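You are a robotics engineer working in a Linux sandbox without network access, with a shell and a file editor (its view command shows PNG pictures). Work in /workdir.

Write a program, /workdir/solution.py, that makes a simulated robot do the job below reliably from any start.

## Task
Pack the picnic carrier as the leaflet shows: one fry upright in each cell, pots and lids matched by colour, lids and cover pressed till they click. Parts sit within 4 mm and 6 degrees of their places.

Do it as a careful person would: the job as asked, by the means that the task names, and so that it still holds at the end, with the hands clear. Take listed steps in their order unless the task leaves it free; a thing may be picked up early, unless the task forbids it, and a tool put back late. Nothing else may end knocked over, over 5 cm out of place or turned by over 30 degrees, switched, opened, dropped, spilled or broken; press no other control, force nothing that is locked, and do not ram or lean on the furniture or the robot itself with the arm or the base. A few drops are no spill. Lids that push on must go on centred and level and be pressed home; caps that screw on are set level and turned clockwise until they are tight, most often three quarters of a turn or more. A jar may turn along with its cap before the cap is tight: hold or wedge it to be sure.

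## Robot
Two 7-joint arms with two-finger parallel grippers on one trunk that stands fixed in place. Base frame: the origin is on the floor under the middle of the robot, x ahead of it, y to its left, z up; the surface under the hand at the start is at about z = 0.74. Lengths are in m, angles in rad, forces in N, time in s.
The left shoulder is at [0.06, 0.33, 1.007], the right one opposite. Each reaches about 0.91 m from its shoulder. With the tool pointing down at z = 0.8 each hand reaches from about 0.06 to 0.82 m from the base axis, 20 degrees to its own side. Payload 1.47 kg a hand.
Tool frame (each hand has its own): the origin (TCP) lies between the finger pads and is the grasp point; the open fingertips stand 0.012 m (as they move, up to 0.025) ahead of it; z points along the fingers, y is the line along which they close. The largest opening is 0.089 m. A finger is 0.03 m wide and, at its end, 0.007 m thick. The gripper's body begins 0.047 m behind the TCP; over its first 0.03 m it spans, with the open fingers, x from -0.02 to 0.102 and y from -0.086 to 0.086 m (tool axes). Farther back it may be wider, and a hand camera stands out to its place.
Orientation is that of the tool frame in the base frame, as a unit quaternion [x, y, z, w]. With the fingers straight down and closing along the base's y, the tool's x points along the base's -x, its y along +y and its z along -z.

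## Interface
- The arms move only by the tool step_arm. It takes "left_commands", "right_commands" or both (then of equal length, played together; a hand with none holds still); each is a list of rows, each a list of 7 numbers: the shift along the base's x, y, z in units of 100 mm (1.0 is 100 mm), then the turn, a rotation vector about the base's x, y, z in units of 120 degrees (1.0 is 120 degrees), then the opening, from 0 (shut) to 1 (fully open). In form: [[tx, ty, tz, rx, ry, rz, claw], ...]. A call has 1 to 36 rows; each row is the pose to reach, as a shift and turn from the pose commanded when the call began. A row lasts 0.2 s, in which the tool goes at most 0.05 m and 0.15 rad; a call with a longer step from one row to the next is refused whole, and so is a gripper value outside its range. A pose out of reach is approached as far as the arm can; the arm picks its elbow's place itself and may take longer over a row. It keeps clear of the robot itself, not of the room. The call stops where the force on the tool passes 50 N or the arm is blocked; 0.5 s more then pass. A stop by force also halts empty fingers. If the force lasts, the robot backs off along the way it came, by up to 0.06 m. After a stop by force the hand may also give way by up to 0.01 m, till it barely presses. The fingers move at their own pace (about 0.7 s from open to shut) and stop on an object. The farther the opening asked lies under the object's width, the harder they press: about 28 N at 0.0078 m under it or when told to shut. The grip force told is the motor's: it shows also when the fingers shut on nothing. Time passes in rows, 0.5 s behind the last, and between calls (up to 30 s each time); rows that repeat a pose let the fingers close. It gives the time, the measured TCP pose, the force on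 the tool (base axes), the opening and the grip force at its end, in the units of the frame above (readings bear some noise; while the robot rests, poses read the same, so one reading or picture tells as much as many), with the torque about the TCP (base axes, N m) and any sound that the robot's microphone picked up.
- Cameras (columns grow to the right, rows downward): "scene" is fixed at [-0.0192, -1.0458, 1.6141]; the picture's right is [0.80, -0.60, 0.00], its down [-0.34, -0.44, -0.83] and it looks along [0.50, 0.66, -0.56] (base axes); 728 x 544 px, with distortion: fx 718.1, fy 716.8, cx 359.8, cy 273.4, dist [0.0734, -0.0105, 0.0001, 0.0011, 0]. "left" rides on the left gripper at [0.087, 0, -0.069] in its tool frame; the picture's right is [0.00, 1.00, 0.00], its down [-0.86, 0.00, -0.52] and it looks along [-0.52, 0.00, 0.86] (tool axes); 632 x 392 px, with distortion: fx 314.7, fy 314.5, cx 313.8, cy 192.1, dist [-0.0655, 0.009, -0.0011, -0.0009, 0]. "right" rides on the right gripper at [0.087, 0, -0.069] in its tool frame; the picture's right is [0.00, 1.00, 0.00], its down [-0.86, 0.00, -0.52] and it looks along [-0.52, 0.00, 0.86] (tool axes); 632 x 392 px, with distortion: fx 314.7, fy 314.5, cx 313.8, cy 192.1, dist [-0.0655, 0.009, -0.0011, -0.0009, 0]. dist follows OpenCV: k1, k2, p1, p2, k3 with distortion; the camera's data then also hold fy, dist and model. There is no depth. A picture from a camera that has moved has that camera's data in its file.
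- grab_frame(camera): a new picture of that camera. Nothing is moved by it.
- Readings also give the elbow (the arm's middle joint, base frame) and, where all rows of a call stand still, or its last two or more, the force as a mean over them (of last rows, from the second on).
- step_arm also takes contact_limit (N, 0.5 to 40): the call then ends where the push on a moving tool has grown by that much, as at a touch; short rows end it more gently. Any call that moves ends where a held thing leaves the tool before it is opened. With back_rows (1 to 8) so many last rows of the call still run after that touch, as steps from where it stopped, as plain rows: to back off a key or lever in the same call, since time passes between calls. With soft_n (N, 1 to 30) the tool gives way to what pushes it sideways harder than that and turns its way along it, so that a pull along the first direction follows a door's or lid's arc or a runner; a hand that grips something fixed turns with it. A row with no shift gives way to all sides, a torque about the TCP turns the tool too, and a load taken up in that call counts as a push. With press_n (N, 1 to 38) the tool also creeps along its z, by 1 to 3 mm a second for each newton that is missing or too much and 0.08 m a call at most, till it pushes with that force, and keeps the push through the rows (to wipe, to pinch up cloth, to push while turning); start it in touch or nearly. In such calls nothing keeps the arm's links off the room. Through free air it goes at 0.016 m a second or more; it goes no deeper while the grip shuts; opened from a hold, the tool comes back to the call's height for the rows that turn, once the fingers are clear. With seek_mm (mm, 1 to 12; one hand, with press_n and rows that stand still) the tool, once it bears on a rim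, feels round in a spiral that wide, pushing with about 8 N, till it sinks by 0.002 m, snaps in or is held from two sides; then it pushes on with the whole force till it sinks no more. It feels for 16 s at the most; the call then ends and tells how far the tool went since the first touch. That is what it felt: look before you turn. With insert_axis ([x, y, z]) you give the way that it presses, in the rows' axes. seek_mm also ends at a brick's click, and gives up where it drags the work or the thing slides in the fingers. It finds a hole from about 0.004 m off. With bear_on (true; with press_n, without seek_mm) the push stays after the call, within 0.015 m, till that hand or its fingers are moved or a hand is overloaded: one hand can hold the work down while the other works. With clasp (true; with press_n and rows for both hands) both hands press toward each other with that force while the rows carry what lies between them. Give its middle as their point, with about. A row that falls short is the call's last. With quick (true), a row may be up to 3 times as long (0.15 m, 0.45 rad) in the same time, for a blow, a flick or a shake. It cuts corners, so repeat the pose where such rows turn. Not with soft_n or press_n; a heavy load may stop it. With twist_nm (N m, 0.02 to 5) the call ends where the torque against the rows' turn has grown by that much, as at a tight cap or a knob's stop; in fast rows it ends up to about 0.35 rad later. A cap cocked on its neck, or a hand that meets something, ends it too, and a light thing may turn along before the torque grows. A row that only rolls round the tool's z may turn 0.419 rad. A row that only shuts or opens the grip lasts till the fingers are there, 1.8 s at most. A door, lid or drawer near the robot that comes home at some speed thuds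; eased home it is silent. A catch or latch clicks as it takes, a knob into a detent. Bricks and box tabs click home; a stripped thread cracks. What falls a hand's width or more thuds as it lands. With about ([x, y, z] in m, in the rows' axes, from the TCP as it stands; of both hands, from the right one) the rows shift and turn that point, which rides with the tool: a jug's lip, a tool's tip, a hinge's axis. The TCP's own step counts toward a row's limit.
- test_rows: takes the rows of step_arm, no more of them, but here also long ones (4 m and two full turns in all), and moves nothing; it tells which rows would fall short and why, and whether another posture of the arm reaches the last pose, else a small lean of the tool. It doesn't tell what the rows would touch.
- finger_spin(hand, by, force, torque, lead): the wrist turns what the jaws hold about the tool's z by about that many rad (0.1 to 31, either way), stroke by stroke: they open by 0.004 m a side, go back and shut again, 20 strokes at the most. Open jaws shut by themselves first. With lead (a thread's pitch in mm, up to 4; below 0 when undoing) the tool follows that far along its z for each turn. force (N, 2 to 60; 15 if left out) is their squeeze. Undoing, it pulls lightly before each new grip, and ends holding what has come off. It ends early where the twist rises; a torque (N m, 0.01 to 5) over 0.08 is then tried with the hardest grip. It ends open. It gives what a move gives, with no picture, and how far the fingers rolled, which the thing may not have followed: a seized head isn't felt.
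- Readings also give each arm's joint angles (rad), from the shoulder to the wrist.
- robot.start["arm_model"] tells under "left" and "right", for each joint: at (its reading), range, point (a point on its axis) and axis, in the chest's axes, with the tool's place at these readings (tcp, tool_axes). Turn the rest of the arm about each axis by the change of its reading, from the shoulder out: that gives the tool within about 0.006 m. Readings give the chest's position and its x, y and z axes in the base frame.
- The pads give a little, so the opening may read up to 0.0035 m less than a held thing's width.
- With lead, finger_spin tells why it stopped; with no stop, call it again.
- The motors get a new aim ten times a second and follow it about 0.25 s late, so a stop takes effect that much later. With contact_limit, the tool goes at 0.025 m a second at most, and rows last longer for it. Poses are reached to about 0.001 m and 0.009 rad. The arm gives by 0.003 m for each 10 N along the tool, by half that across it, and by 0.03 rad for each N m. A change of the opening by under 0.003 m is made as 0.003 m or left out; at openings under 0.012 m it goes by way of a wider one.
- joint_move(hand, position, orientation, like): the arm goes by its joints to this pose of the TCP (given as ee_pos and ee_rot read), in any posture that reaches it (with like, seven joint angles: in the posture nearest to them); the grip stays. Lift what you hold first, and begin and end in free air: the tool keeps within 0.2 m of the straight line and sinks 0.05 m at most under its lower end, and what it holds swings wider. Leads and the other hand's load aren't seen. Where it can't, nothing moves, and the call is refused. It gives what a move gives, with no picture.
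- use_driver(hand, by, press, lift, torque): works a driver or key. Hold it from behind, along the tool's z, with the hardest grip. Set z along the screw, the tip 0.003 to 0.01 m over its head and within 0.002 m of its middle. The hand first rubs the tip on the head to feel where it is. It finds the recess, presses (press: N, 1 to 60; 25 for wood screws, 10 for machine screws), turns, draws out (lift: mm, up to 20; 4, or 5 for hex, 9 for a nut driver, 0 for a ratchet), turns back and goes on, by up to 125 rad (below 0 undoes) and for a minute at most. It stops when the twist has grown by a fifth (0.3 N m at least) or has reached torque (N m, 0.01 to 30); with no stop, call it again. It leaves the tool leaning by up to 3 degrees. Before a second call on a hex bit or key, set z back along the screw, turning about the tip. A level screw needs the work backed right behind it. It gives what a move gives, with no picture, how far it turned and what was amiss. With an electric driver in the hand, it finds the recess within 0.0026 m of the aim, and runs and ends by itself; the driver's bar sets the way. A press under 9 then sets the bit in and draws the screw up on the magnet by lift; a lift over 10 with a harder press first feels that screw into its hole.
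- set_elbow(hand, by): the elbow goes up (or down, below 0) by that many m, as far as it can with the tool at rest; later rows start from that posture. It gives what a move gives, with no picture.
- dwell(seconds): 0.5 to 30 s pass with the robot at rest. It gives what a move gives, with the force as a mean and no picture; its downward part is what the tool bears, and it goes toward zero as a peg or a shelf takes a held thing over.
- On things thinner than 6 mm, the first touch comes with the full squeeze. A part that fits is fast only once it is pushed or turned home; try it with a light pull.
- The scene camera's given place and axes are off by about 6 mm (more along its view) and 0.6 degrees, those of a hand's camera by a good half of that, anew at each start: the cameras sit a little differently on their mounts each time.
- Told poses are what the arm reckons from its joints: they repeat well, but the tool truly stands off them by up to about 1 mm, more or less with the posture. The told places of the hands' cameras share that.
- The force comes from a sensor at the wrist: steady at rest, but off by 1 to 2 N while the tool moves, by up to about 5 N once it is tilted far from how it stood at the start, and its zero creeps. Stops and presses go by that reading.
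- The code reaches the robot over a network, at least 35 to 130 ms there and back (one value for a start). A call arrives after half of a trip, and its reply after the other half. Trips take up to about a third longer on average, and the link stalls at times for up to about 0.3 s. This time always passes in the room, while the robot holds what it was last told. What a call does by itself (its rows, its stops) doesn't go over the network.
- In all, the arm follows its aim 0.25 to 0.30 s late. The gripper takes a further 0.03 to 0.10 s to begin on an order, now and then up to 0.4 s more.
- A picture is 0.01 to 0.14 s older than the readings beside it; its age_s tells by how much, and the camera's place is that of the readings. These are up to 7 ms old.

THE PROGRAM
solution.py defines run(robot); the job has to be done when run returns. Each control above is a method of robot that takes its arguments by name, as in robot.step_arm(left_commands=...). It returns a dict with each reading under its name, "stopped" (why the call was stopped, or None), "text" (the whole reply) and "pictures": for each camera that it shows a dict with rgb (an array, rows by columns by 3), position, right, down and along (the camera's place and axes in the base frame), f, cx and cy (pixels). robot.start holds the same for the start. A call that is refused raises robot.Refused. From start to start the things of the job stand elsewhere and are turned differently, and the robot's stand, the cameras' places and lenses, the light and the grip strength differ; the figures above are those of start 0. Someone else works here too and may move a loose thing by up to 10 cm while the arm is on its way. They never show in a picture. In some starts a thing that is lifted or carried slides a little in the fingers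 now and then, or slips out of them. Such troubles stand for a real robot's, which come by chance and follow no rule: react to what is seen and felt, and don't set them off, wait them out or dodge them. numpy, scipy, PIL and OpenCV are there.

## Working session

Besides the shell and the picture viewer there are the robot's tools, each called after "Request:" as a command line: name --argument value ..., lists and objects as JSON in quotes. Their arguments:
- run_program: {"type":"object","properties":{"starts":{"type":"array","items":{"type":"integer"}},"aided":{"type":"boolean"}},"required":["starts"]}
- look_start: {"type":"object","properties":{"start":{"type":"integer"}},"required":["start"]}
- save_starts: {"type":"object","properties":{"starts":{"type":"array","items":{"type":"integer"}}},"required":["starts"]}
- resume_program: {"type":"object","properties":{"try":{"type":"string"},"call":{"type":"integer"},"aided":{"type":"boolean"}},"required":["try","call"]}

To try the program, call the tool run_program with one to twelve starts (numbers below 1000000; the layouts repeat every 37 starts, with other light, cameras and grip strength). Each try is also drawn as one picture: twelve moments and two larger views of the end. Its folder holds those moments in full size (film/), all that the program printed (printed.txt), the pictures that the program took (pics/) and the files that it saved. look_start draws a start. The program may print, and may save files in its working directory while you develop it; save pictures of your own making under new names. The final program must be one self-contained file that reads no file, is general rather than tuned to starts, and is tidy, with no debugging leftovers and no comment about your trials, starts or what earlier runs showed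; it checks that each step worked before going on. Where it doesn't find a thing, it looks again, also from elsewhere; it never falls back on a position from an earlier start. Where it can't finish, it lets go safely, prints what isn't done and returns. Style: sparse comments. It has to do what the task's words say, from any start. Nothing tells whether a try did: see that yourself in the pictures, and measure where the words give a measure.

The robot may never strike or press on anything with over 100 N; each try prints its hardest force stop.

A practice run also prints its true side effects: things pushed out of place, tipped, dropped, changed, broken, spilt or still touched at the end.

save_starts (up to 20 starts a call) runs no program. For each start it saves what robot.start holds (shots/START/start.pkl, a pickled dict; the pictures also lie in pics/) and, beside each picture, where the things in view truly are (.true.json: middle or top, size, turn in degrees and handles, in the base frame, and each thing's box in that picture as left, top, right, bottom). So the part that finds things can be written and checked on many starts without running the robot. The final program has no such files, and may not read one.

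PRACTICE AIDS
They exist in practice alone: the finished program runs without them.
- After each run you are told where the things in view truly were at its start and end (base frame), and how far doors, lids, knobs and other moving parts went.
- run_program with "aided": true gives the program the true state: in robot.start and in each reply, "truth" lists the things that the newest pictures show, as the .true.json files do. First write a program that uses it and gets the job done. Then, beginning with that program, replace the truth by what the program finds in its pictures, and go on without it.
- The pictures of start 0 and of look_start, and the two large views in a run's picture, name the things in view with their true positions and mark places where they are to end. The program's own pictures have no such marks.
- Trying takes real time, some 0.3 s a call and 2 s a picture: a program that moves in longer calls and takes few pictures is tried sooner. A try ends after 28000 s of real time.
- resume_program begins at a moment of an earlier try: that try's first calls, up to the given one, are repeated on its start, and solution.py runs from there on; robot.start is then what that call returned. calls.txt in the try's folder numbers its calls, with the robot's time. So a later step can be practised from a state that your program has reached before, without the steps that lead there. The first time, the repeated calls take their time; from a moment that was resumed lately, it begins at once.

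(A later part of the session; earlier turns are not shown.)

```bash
        """Look at a thing and grip it by the plan that choose gives."""
        seen = None
        for _ in range(8):
            plan = choose(thing)
            arm, pick, place = plan.arm, plan.pick.tool, plan.place.tool
            if arm is self.active and abs(arm.joints[2]) > 1.2:
                self.park()
            self.use(arm)
            vantage, lifted, lowering = (arm.within_reach(T, 4) for T in (
                self.vantage(thing, pick), shifted(pick, z=60), shifted(place, z=60)))
            if not arm.can(vantage, lifted, pick, lifted, lowering, place):
                arm.shunned.append(place if arm.can(vantage, lifted, pick) else pick)
                continue
            arm.wish = plan.pick.opening
            if seen is arm:
                break
            seen = arm if self.study(thing, arm, vantage) else None
        else:
            raise Trouble(f"no way to the {thing.name}")
        self.travel(arm, pick)
        if self.descend(arm, pick, 5, 2) > 2:
            arm.shunned.append(pick)
            raise Trouble(f"something is in the way of the {thing.name}")
        arm.grip(0)
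        if abs(arm.width - plan.width) > min(4.5, 0.55 * plan.width):
            arm.grip(plan.pick.opening)
            arm.shunned.append(pick)
            raise Trouble(f"the grip on the {thing.name} missed")
        return plan

    def lift(self, thing):
        """Pick a thing up; returns the spot that it is meant for."""
        plan = self.take(thing, self.choose)
        arm, local = plan.arm, inv(plan.pick.tool) @ plan.pick.spot.pose
        leaving = plan.pick.spot.pose[:3, 2] if thing.carrier is self.rack else np.array([0, 0, 1])
        thing.put(arm.T @ local, arm)
        arm.load, arm.hold = thing, arm.width
        arm.go(arm.within_reach(shifted(arm.T, *16 * leaving), 1), step=8)
        return plan.place.spot

    def placing(self, arm, spots):
        """How to bring the held thing to one of the spots with the grip as it is."""
        thing = arm.load
        grips = Grips(arm.width, inv(thing.local)[None], None)
        return Stops(arm, thing.shape, grips, spots, self.relief(thing), NARROW).best(0)

    def release(self, arm, opening, T, carrier=None, seat=None):
        thing, arm.load = arm.load, None
        thing.put(T, carrier, seat)
        arm.grip(opening)

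    def set_down(self, arm, spot=None):
        """Put the held thing down, at the given spot if that can be."""
        thing = arm.load
        stop = self.placing(arm, [spot] if spot else [])
        if stop.tool is None:
            stop = self.placing(arm, variants(thing.shape, self.parking(thing)))
        if stop.tool is None:
            raise Trouble(f"no place to put the {thing.name} down")
        self.travel(arm, stop.tool)
        self.descend(arm, shifted(stop.tool, z=-6), 3, 14)
        self.release(arm, stop.opening, stop.spot.pose, self.rack if thing.shape in (LONG, SHORT) else None)

    def hover(self, arm):
        """Bring the held thing just over its place, by sight; returns the stop there, or None."""
        thing = arm.load
        stop = self.placing(arm, variants(thing.shape, self.goals(thing)))
        for _ in range(6):
            if stop.tool is None:
                break
            local = inv(thing.home.T) @ stop.spot.pose
            if gap(arm.T, over(stop.tool, arm.T), 100) > 8:
                self.travel(arm, stop.tool)
            entry = shifted(stop.tool, z=thing.entry - stop.spot.drop)
            if arm.T[2, 3] > entry[2, 3] + 12 and arm.checked:
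                self.descend(arm, entry, 5, 0)
            view = arm.look()
            self.check_grip(arm, view)
            self.check_home(thing, view)
            stop, arm.checked = self.placing(arm, [stop.spot._replace(pose=thing.home.T @ local)]), True
            if stop.tool is None:
                stop = self.placing(arm, variants(thing.shape, self.goals(thing)))
            elif gap(arm.T, over(stop.tool, arm.T), 100) < 8 and arm.T[2, 3] < entry[2, 3] + 14:
                return stop
        return None

    def insert(self, arm):
        """Bring the held thing home; returns whether it went in."""
        thing, arm.checked = arm.load, False
        for x, y in (0, 0), (0, 0), (1.5, 0), (-1.5, 0), (0, 1.5), (0, -1.5), (3.2, 0), (-3.2, 0):
            if (stop := self.hover(arm)) is None:
                break
            across, drop = stop.tool[:2, 1], stop.spot.drop
            target = shifted(stop.tool, *(y * across + x * across[::-1] * (-1, 1)), -3)
            short = self.descend(arm, target, 4) - 3
            if short < (25 - drop if thing.shape in (FRY, SHORT) else 5):
                self.release(arm, stop.opening, shifted(stop.spot.pose, z=-drop), thing.home, stop.spot.seat)
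                return True
            self.back_off(arm, max(thing.entry - drop - short, 6))
        return False

    def press(self, thing, force):
        """Press on the middle of a thing's top; returns how far above its seat it stayed, roughly."""
        grips = pokes(thing.shape.centre[2] + thing.shape.half[2])
        relief, spots, stops = self.relief(thing), variants(thing.shape, [Spot(thing.T)]), []
        for arm in self.arms:
            options = Stops(arm, thing.shape, grips, spots, relief, [0])
            stops += [(options.best(g), grips.costs[g] + 6 * (arm is not self.active), arm)
                      for g in np.argsort(options.bounds + grips.costs)[:6]]
        stop, _, arm = min(stops, key=lambda s: s[0].cost + s[1])
        if stop.tool is None:
            raise Trouble(f"the {thing.name} cannot be reached")
        self.use(arm)
        self.travel(arm, shifted(stop.tool, z=thing.drops[-1] + 8))
        arm.grip(0)
        self.descend(arm, shifted(stop.tool, z=-6 - force), force, force + 10)
        proud = arm.T[2, 3] - stop.tool[2, 3] + 3
        arm.go(arm.within_reach(shifted(stop.tool, z=10), 1), step=10)
        return proud

    def fasten(self, thing):
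        """Press a thing home if it needs that; returns whether it is."""
        if thing.shape is SHORT:
            return any(self.press(thing, force) < 2.5 for force in (6, 14))
        for force in (24, 34) if thing in (*self.lids, self.cover) else ():
            self.press(thing, force)
            if any(arm.clicks for arm in self.arms):
                break
        else:
            return thing not in (*self.lids, self.cover)
        return True

    def inspect(self, thing):
        """Whether pictures show a thing at its seat."""
        arm = self.active
        self.travel(arm, self.vantage(thing, arm.T))
        view = arm.look()
        self.check_home(thing, view)
        if self.refit(thing, [view], 2, 2):
            return True
        views = self.circle(thing.centre, 220)
        return self.follow(self.base, views) and self.refit(thing, views, 2, 2, 0.25)

    def pack(self, thing):
        """Bring a thing home, whatever state it is in; returns whether that worked."""
        for attempt in range(10):
            arm = thing.carrier if thing.carrier in self.arms else None
            try:
                if attempt and self.active:
                    self.back_off(self.active, 25)
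                if thing.T is None:
                    self.recover(thing)
                if thing.seat is None:
                    spot = None if arm else self.lift(thing)
                    for arm in self.arms:
                        arm.clicks = 0
                    if spot and spot.seat is None or not self.insert(thing.carrier):
                        self.set_down(thing.carrier, spot if spot and spot.seat is None else None)
                        continue
                if self.fasten(thing) and self.inspect(thing):
                    return True
                thing.lose()
                raise Trouble(f"the {thing.name} does not sit right")
            except Trouble as trouble:
                print(trouble)
        return False

    def draw_near(self):
        """Slide the carrier by its holder toward the arm that serves the rack, if it is at the end of its reach."""
        def slack(point):
            return arm.slack(tool(*point[:2], self.floor + 140, 0))

        def choose(holder):
            plan = best_plan({a: 0 for a in self.arms}, HOLDER, [Spot(holder.T)], [Spot(holder.T)], self.relief(holder))
            if plan.arm is None:
                raise Trouble("no grip on the holder")
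            return plan

        arm = min(self.arms, key=lambda a: norm(self.long.centre - a.shoulder))
        centre = self.holder.centre
        if slack(centre) > 12:
            return
        rim = apply(self.base.T, pieces(outline(91, 72, 0), 6)[:, :3])
        taken = ~self.bare | (self.relief(self.base).maps[12] > self.floor + 1)
        shifts = [length * np.array([np.cos(a), np.sin(a), 0]) for length in range(20, 260, 10)
                  for a in arm.azimuth(centre) + np.pi + np.radians(np.arange(-75, 76, 15))]
        shifts = [s for s in shifts
                  if all(taken[cells_of(rim + s * k)].sum() <= taken[cells_of(rim)].sum() for k in np.linspace(0, 1, 15))]
        if shifts:
            shift = max(shifts, key=lambda s: min(slack(centre + s), 45) - 0.1 * norm(s))
            arm = self.take(self.holder, choose).arm
            start = arm.T
            arm.go(shifted(start, *shift), step=5, touch=18)
            self.base.put(shifted(self.base.T, *(arm.T - start)[:3, 3]))
            arm.grip(arm.width + 10)
            self.inspect(self.holder)

    def work(self):
        """Pack the parts in the leaflet's order; returns those that are not done."""
        todo = list(self.parts)
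        try:
            self.survey()
            while todo:
                if todo[0] is self.long:
                    self.draw_near()
                if todo[0].shape is FRY:
                    todo[:-1] = sorted(todo[:-1], key=lambda fry: np.inf if fry.T is None else fry.centre[0])
                if not self.pack(todo[0]):
                    break
                todo.pop(0)
        except Trouble as trouble:
            print(trouble)
        with suppress(Trouble):
            if self.active and self.active.load:
                self.set_down(self.active)
        with suppress(Trouble):
            self.park()
        return todo


def run(robot):
    left = Job(robot).work()
    print("not done: " + ", ".join(thing.name for thing in left) if left else "the carrier is packed")
E
python - <<'E'
def sub(f,a,b,n=1):
    s=open(f).read(); assert a in s,(f,a); open(f,'w').write(s.replace(a,b) if n==0 else s.replace(a,b,n))
V='/workdir/src/20_vision.py'
sub(V,'def hunches(shape, views, others, area, stances, count):','def hunches(shape, views, others, area, stances, count, table):')
sub(V,'''            tops = np.argwhere(''','''            tops = np.argwhere(''')
sub(V,'''    found = []
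    for stance in stances:''','''    found, on_table = [], table[cells_of(grid)].reshape(len(xs), len(ys))[pad:-pad, pad:-pad] | ~table.any()
    for stance in stances:''')
sub(V,'& (score > 0.08))','& (score > 0.08) & on_table)')
sub(V,'def search(shape, views, others, area, stances, loose=False):','def search(shape, views, others, area, stances, loose, table):')
sub(V,'''    for T in hunches(shape, views, others, area, stances, (12 if shape.colour == "white" else 4) + 2 * len(stances) - 2):''','''    count = (10 if shape.colour == "white" else 2) + 2 * len(stances)
    for T in hunches(shape, views, others, area, stances, count, table):''')
sub(V,'def intrudes(shape, T, others):','def intrudes(shape, T, others, exempt=None):')
sub(V,'''    return any(other.holds(at, points).mean() > 0.15 or other.holds(at, foot[None])[0] for other, at in others)''','''    return any(other.holds(at, points).mean() > 0.15 or other.holds(at, foot[None])[0]
               for other, at in others if other is not exempt)''')
sub(V,'names = shape.paint if shape is SHAKER else [name]','names = shape.paint if shape is SHAKER else [name]')
E
cat > dev/hooks.py <<'E'


# ================================================================ DEV HOOKS
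import time as _time, pickle as _pickle, traceback as _tb, sys as _sys
np.set_printoptions(suppress=True)
_LOG = open('log.txt', 'w'); _META = []; _N = [0]; _T0 = _time.time(); _TRUTH = [None]; _JOB = [None]; _TROUBLES = []
VERBOSE = True; MAX_TROUBLE = 5; STOP_AFTER = None
class _Abort(BaseException): pass
def _log(*a): _LOG.write('[%d %.0fs] ' % (_N[0], _time.time() - _T0) + ' '.join(map(str, a)) + '\n'); _LOG.flush()
_print = print
def print(t):
    _log('TROUBLE' if isinstance(t, Trouble) else 'SAY', t); _print(_N[0], str(t)[:70])
    if isinstance(t, Trouble):
        _TROUBLES.append(t)
        if len(_TROUBLES) >= MAX_TROUBLE: raise _Abort()
def _show(T): return 'None' if T is None else '(%.1f %.1f %.1f yaw %.1f tilt %.1f)' % (*T[:3, 3], np.degrees(np.arctan2(T[1, 0], T[0, 0])), min(angle(T[:3, 2], np.array([0, 0, 1.])), 999))
def _name(shape):
    shape = shape.members[0][0]
    return next((k for k, v in globals().items() if v is shape), None) or shape.colour + ('pot' if shape in POTS.values() else 'lid')
def _lean(arm, T): return 'lean %.0f bear %.0f slack %.0f' % (np.copysign(angle(T[:3, 2], np.array([0, 0, -1.])), T[2, 0]), np.degrees(arm.bearing(T)), arm.slack(T))
class _Robot:
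    def __init__(s, r): s.r = r; s.start = r.start; s.Refused = r.Refused
    def __getattr__(s, k):
        def f(**kw):
            _N[0] += 1
            try: out = getattr(s.r, k)(**kw)
            except s.Refused as e: _log('  REFUSED', k, str(e)[:200]); raise
            if out.get('truth'): _TRUTH[0] = out['truth']
            if k == 'test_rows' and 'short' in out['text']: _log('  test:', out['text'][:200])
            if k in ('step_arm', 'joint_move'):
                d = kw.get('hand') or ('left' if 'left_commands' in kw else 'right')
                _log('    step' if k == 'step_arm' else '  joint_move', d[0], len(kw.get(d + '_commands', '')), (np.array(out[d + '_ee_pos']) * 1000).round(1), 'F', out[d + '_wrist_force'], 'w', out[d + '_opening'], 'q', np.round(out[d + '_joint angles'], 1), (out['stopped'] or '')[:90], *[l[:150] for l in out['text'].split('\n') if l.startswith('heard') or 'short' in l])
            return out
        return f
_look = Arm.look
def look(s):
    try: v = _look(s)
    except Trouble: _META.append(dict(n=_N[0], side=s.side, tool=s.T, opening=s.width, things=[], truth=None)); raise
    v.n = _N[0]
    _META.append(dict(n=v.n, side=s.side, tool=v.tool, opening=v.opening, truth=_TRUTH[0], q=s.joints, things=[(t.name, _name(t.shape), t.T) for t in _JOB[0].things]))
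    return v
Arm.look = look
_FITS = []
def _err(shape, U):
    c = min((np.array(t['centre']) * 1000 - apply(U, shape.centre) for t in _TRUTH[0] or [] if 'centre' in t), key=norm, default=None)
    return -c if c is not None and norm(c) < 15 else None
def _keep(who, shape, T, U, q, views, others, spread):
    _FITS.append(dict(who=who, n=_N[0], shape=_name(shape), members=[(_name(s), t) for s, t in shape.members[1:]], T=T, U=U, q=q, views=[v.n for v in views], others=[(_name(s), t) for s, t in others], spread=spread, err=_err(shape, U), err0=_err(shape, T)))
_fit = fit
def fit(shape, T, views, others, spread):
    U, q = _fit(shape, T, views, others, spread)
    who = _sys._getframe(1).f_code.co_qualname
    who = 'grip' if 'check_grip' in who else 'refit' if who == 'Scene.refit' else None
    if who:
        R = views[-1].tool[:3, :3].T if who == 'grip' else np.eye(3); e = _err(shape, U)
        _log('   ', who, _name(shape), 'q %.2f' % q, 'd', (R @ (apply(U, shape.centre) - apply(T, shape.centre))).round(1), 'r', (R @ np.degrees(rotvec(U @ inv(T)))).round(1), '' if e is None else 'err ' + str((R @ e).round(1)))
        _keep(who, shape, T, U, q, views, others, spread)
    return U, q
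_search = search
def search(shape, views, others, area, stances, *a):
    T, q = _search(shape, views, others, area, stances, *a)
    _log('   search', _name(shape), len(views), len(stances), 'q %.2f' % q, _show(T))
    if T is not None: _keep('search', shape, T, T, q, best_views(shape, T, views), others, None)
    return T, q
def _wrap(cls, name, before=None, after=None):
    f = getattr(cls, name, None)
    if f is None: return
    def g(s, *a, **k):
        if before: _log(before(s, *a, **k))
        t = _time.time()
        out = f(s, *a, **k)
        if after: _log(after(s, out, *a, **k), '%.1fs' % (_time.time() - t))
        return out
    setattr(cls, name, g)
def _plan(p): return '%s cost %.1f w %.0f pick[%.1f %s open %.0f] place[%.1f %s open %.0f seat %s drop %s]' % (p.arm.side, p.cost, p.width, p.pick.cost, _lean(p.arm, p.pick.tool), p.pick.opening, p.place.cost, _lean(p.arm, p.place.tool), p.place.opening, p.place.spot.seat, p.place.spot.drop) + (' PARK ' + _show(p.place.spot.pose) if p.place.spot.seat is None else '')
def _packed(s, o, t):
    if STOP_AFTER and STOP_AFTER in t.name: raise _Abort()
    return 'PACKED %s %s' % (t.name, o)
_wrap(Job, 'pack', lambda s, t: 'PACK ' + t.name + ' ' + _show(t.T), _packed)
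_wrap(Job, 'choose', None, lambda s, o, t: '  plan ' + _plan(o))
_wrap(Job, 'take', None, lambda s, o, *a: '  took w %.1f q %s' % (o.arm.width, o.arm.joints.round(1)))
_wrap(Job, 'placing', None, lambda s, o, a, *r: '   placing ' + ('NONE' if o.tool is None else '%.1f %s seat %s drop %s' % (o.cost, _lean(a, o.tool), o.spot.seat, o.spot.drop)))
_wrap(Job, 'descend', None, lambda s, o, a, *r: '   descend short %.1f' % o)
_wrap(Job, 'insert', None, lambda s, o, *r: '  insert %s' % o)
_wrap(Job, 'press', None, lambda s, o, t, f: '  press %d proud %.1f clicks %s' % (f, o, [a.clicks for a in s.arms]))
_wrap(Job, 'inspect', None, lambda s, o, t: '  inspect %s local %s' % (o, _show(t.local)))
_wrap(Job, 'recover', lambda s, t: 'RECOVER ' + t.name, lambda s, o, t: 'RECOVERED ' + _show(t.T))
_wrap(Job, 'draw_near', None, lambda s, o: 'DRAWN base ' + _show(s.base.T))
_wrap(Job, 'survey', None, lambda s, o: 'SURVEY floors %s base %s missing %s' % (np.round([a.floor for a in s.arms], 1), _show(s.base.T), [t.name for t in s.things if t.T is None]))
_init = Job.__init__
def init(s, robot): _init(s, robot); _JOB[0] = s
Job.__init__ = init
_run = run
def run(robot):
    try: _run(_Robot(robot))
    except _Abort: _log('ABORT')
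    except Exception: _log(_tb.format_exc()); _print(_tb.format_exc()[-500:])
    j = _JOB[0]
    cv2.imwrite('chart.png', (j.bare * 100 + j.clutter * 255 + (j.relief().maps[0] > j.floor + 1) * ~j.clutter * 80).astype(np.uint8)[::-2, ::-2])
    _pickle.dump(dict(meta=_META, fits=_FITS, cameras={a.side: a.camera for a in j.arms}, floors={a.side: a.floor for a in j.arms}, grey={a.side: a.grey for a in j.arms}, bare=np.packbits(j.bare), clutter=np.packbits(j.clutter)), open('dev.pkl', 'wb'))
    _log('END')
E
python - <<'E'
s=open('/workdir/dev/rl.py').read()
s=s.replace("a.mount=s.D['mounts'][m['side']]; ","").replace("a.camera=inv(m['tool'])@m['told']","a.camera=s.D['cameras'][m['side']]").replace("v.told=m['told']; v.tool=m['tool']; ","")
open('/workdir/dev/rl.py','w').write(s)
E
python dev/build.py dev && python -c "
import os;os.chdir('/workdir/tmp')
import lib" && python -m pyflakes tmp/lib.py 2>&1 | head; cat tmp/t8.py
```

```text
python3.13: No module named pyflakes
import sys; sys.path.insert(0,'dev')
from off import *
def lean(arm, T): return 'lean %.0f bear %.0f slack %.0f' % (angle(T[:3, 2], np.array([0, 0, -1.])), np.degrees(arm.bearing(T)), arm.slack(T))
ims=[]
for i in map(int,sys.argv[1:]):
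    f=GOOD[i]
    V,arms,TR,B=loadcal(f); S=[v for v in V if v.tag=='survey']
    j=Job.__new__(Job); Scene.__init__(j); j.arms=list(arms.values()); j.active=None
    for a in j.arms: a.T=tool(330,400*a.sign,1060,0)
    j.base.put(B['left']); t=time.time()
    print(f,[t.name for t in j.find_all(S)],'%.1fs'%(time.time()-t),show(j.long.T),[x['centre'] for x in TR if x['name']=='long divider'][:1]); j.chart(S)
    ims.append(cv2.cvtColor((j.bare * 100 + j.clutter * 255 + (j.relief().maps[0] > j.floor + 1) * ~j.clutter * 80).astype(np.uint8)[::-3, ::-3],cv2.COLOR_GRAY2BGR))
    for th in (*j.pots,*j.lids,j.ice,j.shaker,j.holder,j.long,*j.shorts,*sorted(j.fries,key=lambda f:f.T[0,3]),j.cover):
        t=time.time()
        r=plans(j.arms,th.shape,j.starts(th),j.goals(th),j.relief(th)); t=time.time()-t
        if r:
            p=r[0]; G=inv(p.pick.pose)@p.pick.tool; tip=apply(G,[0,0,tip_depth(p.width)])
            print('  %s %s %.1f w%.0f tip %s [%.1f %s o%.0f] [%.1f %s o%.0f %s] %.1fs'%(th.name,p.arm.side[0],p.cost,p.width,tip.round(0),p.pick.cost,lean(p.arm,p.pick.tool),p.pick.opening,p.place.cost,lean(p.arm,p.place.tool),p.place.opening,j.spots(th)[p.place.spot][:2],t))
            k=j.spots(th)[p.place.spot][0]
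        else: print('  ',th.name,'NONE %.1fs'%t); k=j.spots(th)[0][0]
        th.put(th.home.T@th.seats[k],th.home); th.seat=k
montage(ims,'tmp/m.png',3,1)
```

```bash
cd /workdir; ls; wc -l src/*.py dev/*.py
```

```text
dev
pics
runs
shots
solution.py
src
start0
tmp
   287 src/10_geometry.py
   372 src/20_vision.py
   156 src/30_arm.py
   185 src/40_plan.py
   195 src/50_scene.py
   416 src/60_job.py
    74 dev/arm1.py
     5 dev/build.py
    25 dev/cam.py
    98 dev/collect.py
    14 dev/data.py
    84 dev/exp_common.py
   120 dev/geo.py
   101 dev/hooks.py
    55 dev/lib0.py
    31 dev/m_base.py
    19 dev/m_grip.py
    20 dev/m_holder.py
     5 dev/m_leftbase.py
    41 dev/m_rest.py
    22 dev/m_rest2.py
    43 dev/m_rest3.py
    31 dev/m_rest4.py
    14 dev/montage.py
    31 dev/off.py
    50 dev/rl.py
     4 dev/showpk.py
    29 dev/sift_ba.py
     7 dev/truth.py
  2534 total
```

```bash
cd /workdir; cat src/00*.py 2>/dev/null; cat src/10_geometry.py
```

```text
"""Pack the picnic carrier. Lengths are in mm; poses are 4x4 matrices in the robot's base frame."""
from collections import namedtuple
from contextlib import suppress
from copy import copy
from functools import cache
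from itertools import combinations, product

import cv2
import numpy as np
from numpy.linalg import inv, norm
from scipy.ndimage import gaussian_filter1d, maximum_filter1d
from scipy.spatial.transform import Rotation

TABLE = 740.5
SPAN = 88.9


class Trouble(Exception):
    """A step did not work out."""


# ---------------------------------------------------------------- geometry

def rot(vector):
    return Rotation.from_rotvec(vector).as_matrix()


def rotvec(R):
    return Rotation.from_matrix(R[:3, :3]).as_rotvec()


def pose(x=0.0, y=0.0, z=0.0, yaw=0.0, pitch=0.0, roll=0.0):
    T = np.eye(4)
    T[:3, :3] = Rotation.from_euler("ZYX", [yaw, pitch, roll], degrees=True).as_matrix()
    T[:3, 3] = x, y, z
    return T


def apply(T, points):
    return np.asarray(points, float) @ T[:3, :3].T + T[:3, 3]


def shifted(T, x=0.0, y=0.0, z=0.0):
    T = T.copy()
    T[:3, 3] += x, y, z
    return T


def twisted(T, twist, about):
    """T shifted by twist[:3] and turned by twist[3:] about a point."""
    M = np.eye(4)
    M[:3, :3] = rot(twist[3:])
    M[:3, 3] = about + twist[:3] - M[:3, :3] @ about
    return M @ T


def angle(a, b):
    return np.degrees(np.arccos(np.clip(a @ b, -1, 1)))


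def gap(A, B, lever=50):
    """Distance between two poses, with their turn counted at the end of a lever."""
    return norm(A[:3, 3] - B[:3, 3]) + lever * norm(rotvec(A @ inv(B)))


def block(hx, hy, z0, z1, x=0.0, y=0.0, r=0.0):
    return x, y, hx, hy, z0, z1, r


def drum(r, z0, z1, x=0.0, y=0.0):
    return block(r, r, z0, z1, x, y, r)


def frame(hx, hy, wall, z0, z1):
    w = wall / 2
    return [b for s in (-1, 1) for b in (block(w, hy, z0, z1, x=s * (hx - w)), block(hx, w, z0, z1, y=s * (hy - w)))]


def outline(hx, hy, z, x=0.0, y=0.0, r=0.0):
    """Closed polyline of a level rectangle with rounded corners."""
    arc = np.linspace(0, np.pi / 2, 1 if r == 0 else 4 if r < 12 else 11)
    points = [(x + sx * (hx - r) + r * np.cos(a), y + sy * (hy - r) + r * np.sin(a), z)
              for k, (sx, sy) in enumerate(((1, 1), (-1, 1), (-1, -1), (1, -1))) for a in arc + k * np.pi / 2]
    return np.array(points + points[:1])


def circle(r, z, x=0.0, y=0.0):
    return outline(r, r, z, x, y, r)


def posts(hx, hy, z0, z1):
    return [np.array([(x, y, z0), (x, y, z1)]) for x in (-hx, hx) for y in (-hy, hy)]


def lathe(*profile):
    return np.vstack([circle(r, z) for r, z in profile])


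def pillow(hx, hy, z0, z1, r):
    """Vertices of a box with rounded edges."""
    steps = [(r * (1 - np.sin(a)), r * (1 - np.cos(a))) for a in (0.15, 0.8, np.pi / 2)]
    return np.vstack([outline(hx - i, hy - i, z, r=r - i) for i, d in steps for z in (z0 + d, z1 - d)])


def pieces(line, step):
    """Middles and directions of the short pieces of a polyline."""
    out = []
    for a, b in zip(line[:-1], line[1:]):
        length = norm(b - a)
        if length > 0.01:
            n = int(length / step) + 1
            out += [[*(a + (b - a) * (k + 0.5) / n), *((b - a) / length)] for k in range(n)]
    return np.array(out)


def lattice(xs, ys, zs):
    return np.array(list(product(xs, ys, zs)), float)


SIDES = np.array([(np.cos(a), np.sin(a), 0) for a in np.arange(16) * np.pi / 8 + 1e-6])
PLANES = np.vstack([SIDES, (1e-6, 0, 1), (1e-6, 0, -1)])


class Shape:
    """A rigid thing: its solids, the edges that show, and where it has which colour."""

    def __init__(self, solids, paint, lines=(), hull=None, clear=(), rests=((0, 0),), spin=180, ends=False, step=5.0):
        self.solids = [*solids, *clear]
        self.colour = next(iter(paint))
        self.paint, self.hull, self.spin, self.ends, self.step = paint, hull, spin, ends, step
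        self.rests = [pose(pitch=pitch, roll=roll) for pitch, roll in rests]
        self.prisms = [np.vstack([outline(hx, hy, z, x, y, r) for z in (z0, z1)]) for x, y, hx, hy, z0, z1, r in self.solids]
        self.corners = np.vstack(self.prisms)
        self.centre = (self.corners.max(0) + self.corners.min(0)) / 2
        self.half = self.corners.max(0) - self.centre
        self.radius = norm(self.corners - self.centre, axis=1).max()
        self.bounds = np.array([(p @ PLANES.T).max(0) - 0.35 - 0.02 * solid[6] for p, solid in zip(self.prisms, self.solids)])
        self.opaque, self.members = len(solids), [(self, np.eye(4))]
        lines = [line if isinstance(line, tuple) else (line, self.colour) for line in lines]
        marks = [(pieces(np.array(line, float), max(3.0, self.radius / 16)), colour) for line, colour in lines]
        self.lines = np.vstack([np.zeros((0, 6))] + [m for m, _ in marks])
        self.line_colours = np.array([colour for m, colour in marks for _ in m], "U8")
        self.twins = [pose(yaw=a) for a in range(0, 360, spin or 15)]
        self.twins += [twisted(T, np.array([0, 0, 0, np.pi, 0, 0]), self.centre) for T in self.twins if ends]

    def hides(self, T, points, eye, clear=False):
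        """Which points the shape at T hides from the eye, counting its clear parts or not."""
        out = np.zeros(len(points), bool)
        back = inv(T)
        start, ray = apply(back, points), apply(back, eye) - apply(back, points)
        ray /= norm(ray, axis=1)[:, None]
        along = np.maximum(((self.centre - start) * ray).sum(1), 0)
        near = norm(start + ray * along[:, None] - self.centre, axis=1) < self.radius
        rate = (ray[near] @ PLANES.T)[:, None]
        t = (self.bounds[:None if clear else self.opaque] - (start[near] @ PLANES.T)[:, None]) / rate
        enter, leave = np.where(rate < 0, t, 0.3).max(2), np.where(rate > 0, t, 1e9).min(2)
        out[near] = (enter < leave).any(1)
        return out

    def holds(self, T, points):
        """Which points lie inside the shape at T."""
        return ((apply(inv(T), points) @ PLANES.T)[:, None] < self.bounds).all(2).any(1)

    def resting(self, T, floor):
        return shifted(T, z=floor - apply(T, self.corners)[:, 2].min())

    def levelled(self, T):
        """T set straight if the shape stands nearly on a face, else None."""
        up = T[2, :3] * (abs(T[2, :3]) > 0.17)
        if np.count_nonzero(up) == 1 or not self.spin and not up[2]:
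            return twisted(T, np.r_[0, 0, 0, np.cross(T[:3, :3] @ up / norm(up), (0, 0, 1))], apply(T, self.centre))
        return None

    def joined(self, members):
        """This shape together with others that sit in it."""
        whole = copy(self)
        whole.members = self.members + members
        whole.paint = self.paint | {part.colour: apply(local, part.paint[part.colour])
                                    for part, local in members if part.colour != "white"}
        return whole

    def chunks(self, T):
        """Convex clouds that make up the shape at T, cut short where it slopes."""
        for prism, solid in zip(self.prisms, self.solids):
            count = 1 + int((solid[5] - solid[4]) / 8 * (0.08 < abs(T[2, 2]) < 0.995))
            low, high = np.split(prism, 2)
            for k in range(count):
                yield apply(T, np.vstack([low + (high - low) * (k + i) / count for i in (0, 1)]))


RINGS = {"white": -55, "purple": 0, "yellow": 55}
LYING = ((0, 0), (0, 90), (0, 180))


def base_shape():
    rings = [(x, 37) for x in RINGS.values()]
    solids = [block(89.8, 70.8, 0, 6), *frame(91, 72, 8, 4, 15.8), *frame(84.3, 65.3, 2, 6, 28),
              block(82, 1.4, 6, 25.5, y=9.6), block(1.4, 36, 6, 25.5, 23.6, -27), block(29, 1.4, 6, 25.5, 53, -16.5),
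              drum(22, 6, 24, 53.6, -40.6), *(drum(25.6, 6, 22, x, y) for x, y in rings)]
    lines = [outline(89.9, 70.9, 0), outline(91, 72, 15.8), outline(82.3, 63.3, 28), circle(22, 24, 53.6, -40.6),
             *((circle(25.6, 22, x, 37), colour) for colour, x in RINGS.items())]
    for s in (-1.4, 1.4):
        lines += [[(-82, 9.6 + s, 25.5), (82, 9.6 + s, 25.5)], [(23.6 + s, -63, 25.5), (23.6 + s, 8, 25.5)],
                  [(26, -16.5 + s, 25.5), (82, -16.5 + s, 25.5)]]
    paint = {"teal": pieces(outline(84, 65, 16), 16)[:, :3]}
    paint.update({colour: circle(23.5, 21, x, 37)[:-1:4] for colour, x in RINGS.items() if colour != "white"})
    return Shape(solids, paint, lines, spin=360, step=9)


def pot_shape(colour):
    profile = (19, 0), (19.8, 2), (21.3, 33), (21.9, 39), (21, 42)
    return Shape([drum(19.5, 0, 20), drum(21.4, 20, 41.5)], {colour: lathe((19.5, 41), (19.5, 40), (17, 24), (16, 8))[::7]},
                 [circle(18.4, 42)], lathe(*profile), rests=LYING, spin=0)


def lid_shape(colour):
    profile = (25.3, 0.5), (25.3, 10.5), (24.4, 12)
    return Shape([drum(25.3, 0, 11.6)], {colour: lathe((22, 11), (12, 11))[::5]}, [circle(24.4, 12)], lathe(*profile),
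                 rests=((0, 0), (0, 180), (0, 90)), spin=0)


def divider_shape(half, slots, mouth):
    lines = [[(x + s, y, mouth), (x + s, y, 25)] for x in slots for s in (-1.7, 1.7) for y in (-1.5, 1.5)]
    lines += [[(-half, y, 50), (half, y, 50)] for y in (-1.5, 1.5)]
    lines += 3 * [[(x, -1.5, z), (x, 1.5, z)] for x in (-half, half) for z in (0, 50)]
    return Shape([block(half, 1.5, 0, 50)], {"white": lattice(np.linspace(4 - half, half - 4, 6), [0], [5, 18, 32, 46])},
                 lines, lattice([-half, half], [-1.5, 1.5], [0, 50]), rests=((0, 90),), step=4)


BASE = base_shape()
POTS = {colour: pot_shape(colour) for colour in RINGS}
LIDS = {colour: lid_shape(colour) for colour in RINGS}
LONG = divider_shape(47.5, (-16.5, 16.5), 48)
SHORT = divider_shape(31, (0,), 2)
SHAKER = Shape([drum(17, 0, 66)], {"green": lathe((14, 62), (7, 65))[::6], "beige": lathe((12, 12))[::6]},
               [circle(17, 52)], lathe((16.5, 0), (17, 1), (17, 64.5), (16, 66)), rests=LYING, spin=0, step=4)
ICE = Shape([block(27, 10, 0, 62, r=4)], {"blue": lattice([-23, 0, 23], [-7, 7], [5, 31, 58])},
            hull=pillow(27, 10, 0, 62, 4), rests=((0, 0), (0, 90), (90, 0)), ends=True, step=4)
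HOLDER = Shape([block(50, 33.5, 0, 3), *frame(51, 34.5, 2.6, 1, 50)],
               {"red": lattice([-47, -16, 16, 47], [-31, 31], [5, 46])},
               [outline(51, 34.5, 50), outline(48.8, 32.3, 50), outline(50.6, 34.1, 1), *posts(51, 34.5, 4, 50)],
               rests=((0, 0), (0, 90), (90, 0), (0, 180)), step=6)
FRY = Shape([block(10.2, 9.6, 0, 76, r=3)], {"gold": lattice([-6, 6], [-6, 6], [5, 27, 49, 71])},
            hull=pillow(9.3, 9.1, 0.5, 75.5, 3.5), rests=((0, 90), (0, 0)), spin=90, ends=True, step=4)
COVER = Shape([block(38.4, 7.5, 82, 104.5, r=2), *frame(89.1, 70.1, 3.1, 0, 11.5)],
              {"teal": np.vstack([lattice(np.linspace(-33, 33, 8), [-4, 4], [97]), pieces(outline(88, 69, 6), 30)[:, :3]])},
              [outline(hx, hx - 19, z) for hx in (89.1, 86) for z in (0, 11.5)], pillow(38.4, 7.5, 82.5, 104.5, 2.5),
              clear=[block(88.7, 69.7, 0, 81.7)], step=5)
RACK = Shape([block(42, 59, 0, 17.5)], {"wood": lattice([-36, 0, 36], [-53, -25, -12, 12, 25, 53], [15])},
             [outline(42, 59, 17.5), outline(42, 59, 0)], step=6)
TRAY = Shape([block(98, 70, 0, 12), *frame(105, 76, 6, 0, 16)], {"steel": pieces(outline(96, 68, 12), 22)[:, :3]},
             [outline(105, 76, 16, r=16)], step=10)
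LEAFLET = Shape([block(2, 212, -3, 303, x=2)],
                {"white": np.vstack([lattice([0], np.linspace(-200, 200, 12), [10]), lattice([0], [-204, 204], [50, 100, 150])])},
                [[(0, -212, 303), (0, -212, 0), (0, 212, 0), (0, 212, 303)]], rests=((30, 0),), spin=360, step=10)


def tip_depth(opening):
    return np.interp(opening, [0, 22, 49, 70, 89], [24.5, 25, 23, 18.5, 12])


def gripper(opening):
    """Convex pieces of the hand in its tool frame, each between two rectangles (x0, x1, y0, y1, z); fingers first."""
    h, tip = opening / 2, tip_depth(opening)
    y, z = (np.interp(opening, [0, 22, 49, 89], v) for v in ([49, 60, 69, 83], [-38, -43, -50, -70]))
    finger = [((-15, 15, h, h + 6.5, tip), (-15, 15, h, h + 6.5, tip - 12)),
              ((-15, 15, h, h + 12, tip - 12), (-15, 15, h, h + 12, tip - 38)),
              ((-15, 15, h, h + 16, tip - 38), (-11, 11, h * 0.5 + 5, y, min(z, tip - 55)))]
    finger += [tuple((x0, x1, -y1, -y0, z) for x0, x1, y0, y1, z in piece) for piece in finger]
    return finger + [((-11, 11, -y, y, min(z, -47)), (-11, 11, -y, y, z - 22)),
                     ((-24, 30, -51, 51, -47), (-37, 37, -45, 45, -150)),
                     ((-57, -30, -16, 16, -78), (-57, -30, -16, 16, -118)),
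                     ((90, 100, -16, 16, -62), (72, 113, -16, 16, -82)),
                     ((72, 113, -16, 16, -82), (30, 60, -16, 16, -150)),
                     ((-42, 42, -42, 42, -150), (-48, 48, -48, 48, -260))]


def skin(piece, spacing):
    """Points on the surface of a piece of the hand."""
    (a, b), size = np.array(piece, float), np.abs(np.diff(piece[0][:4]))[::2]
    counts = [int(s / spacing) + 2 for s in (*size, abs(a[4] - b[4]))]
    grid = lattice(*(np.linspace(0, 1, n) for n in counts))
    u, v, w = grid[((grid == 0) | (grid == 1)).any(1)].T
    x0, x1, y0, y1, z = (a + (b - a) * w[:, None]).T
    return np.c_[x0 + (x1 - x0) * u, y0 + (y1 - y0) * v, z]
```

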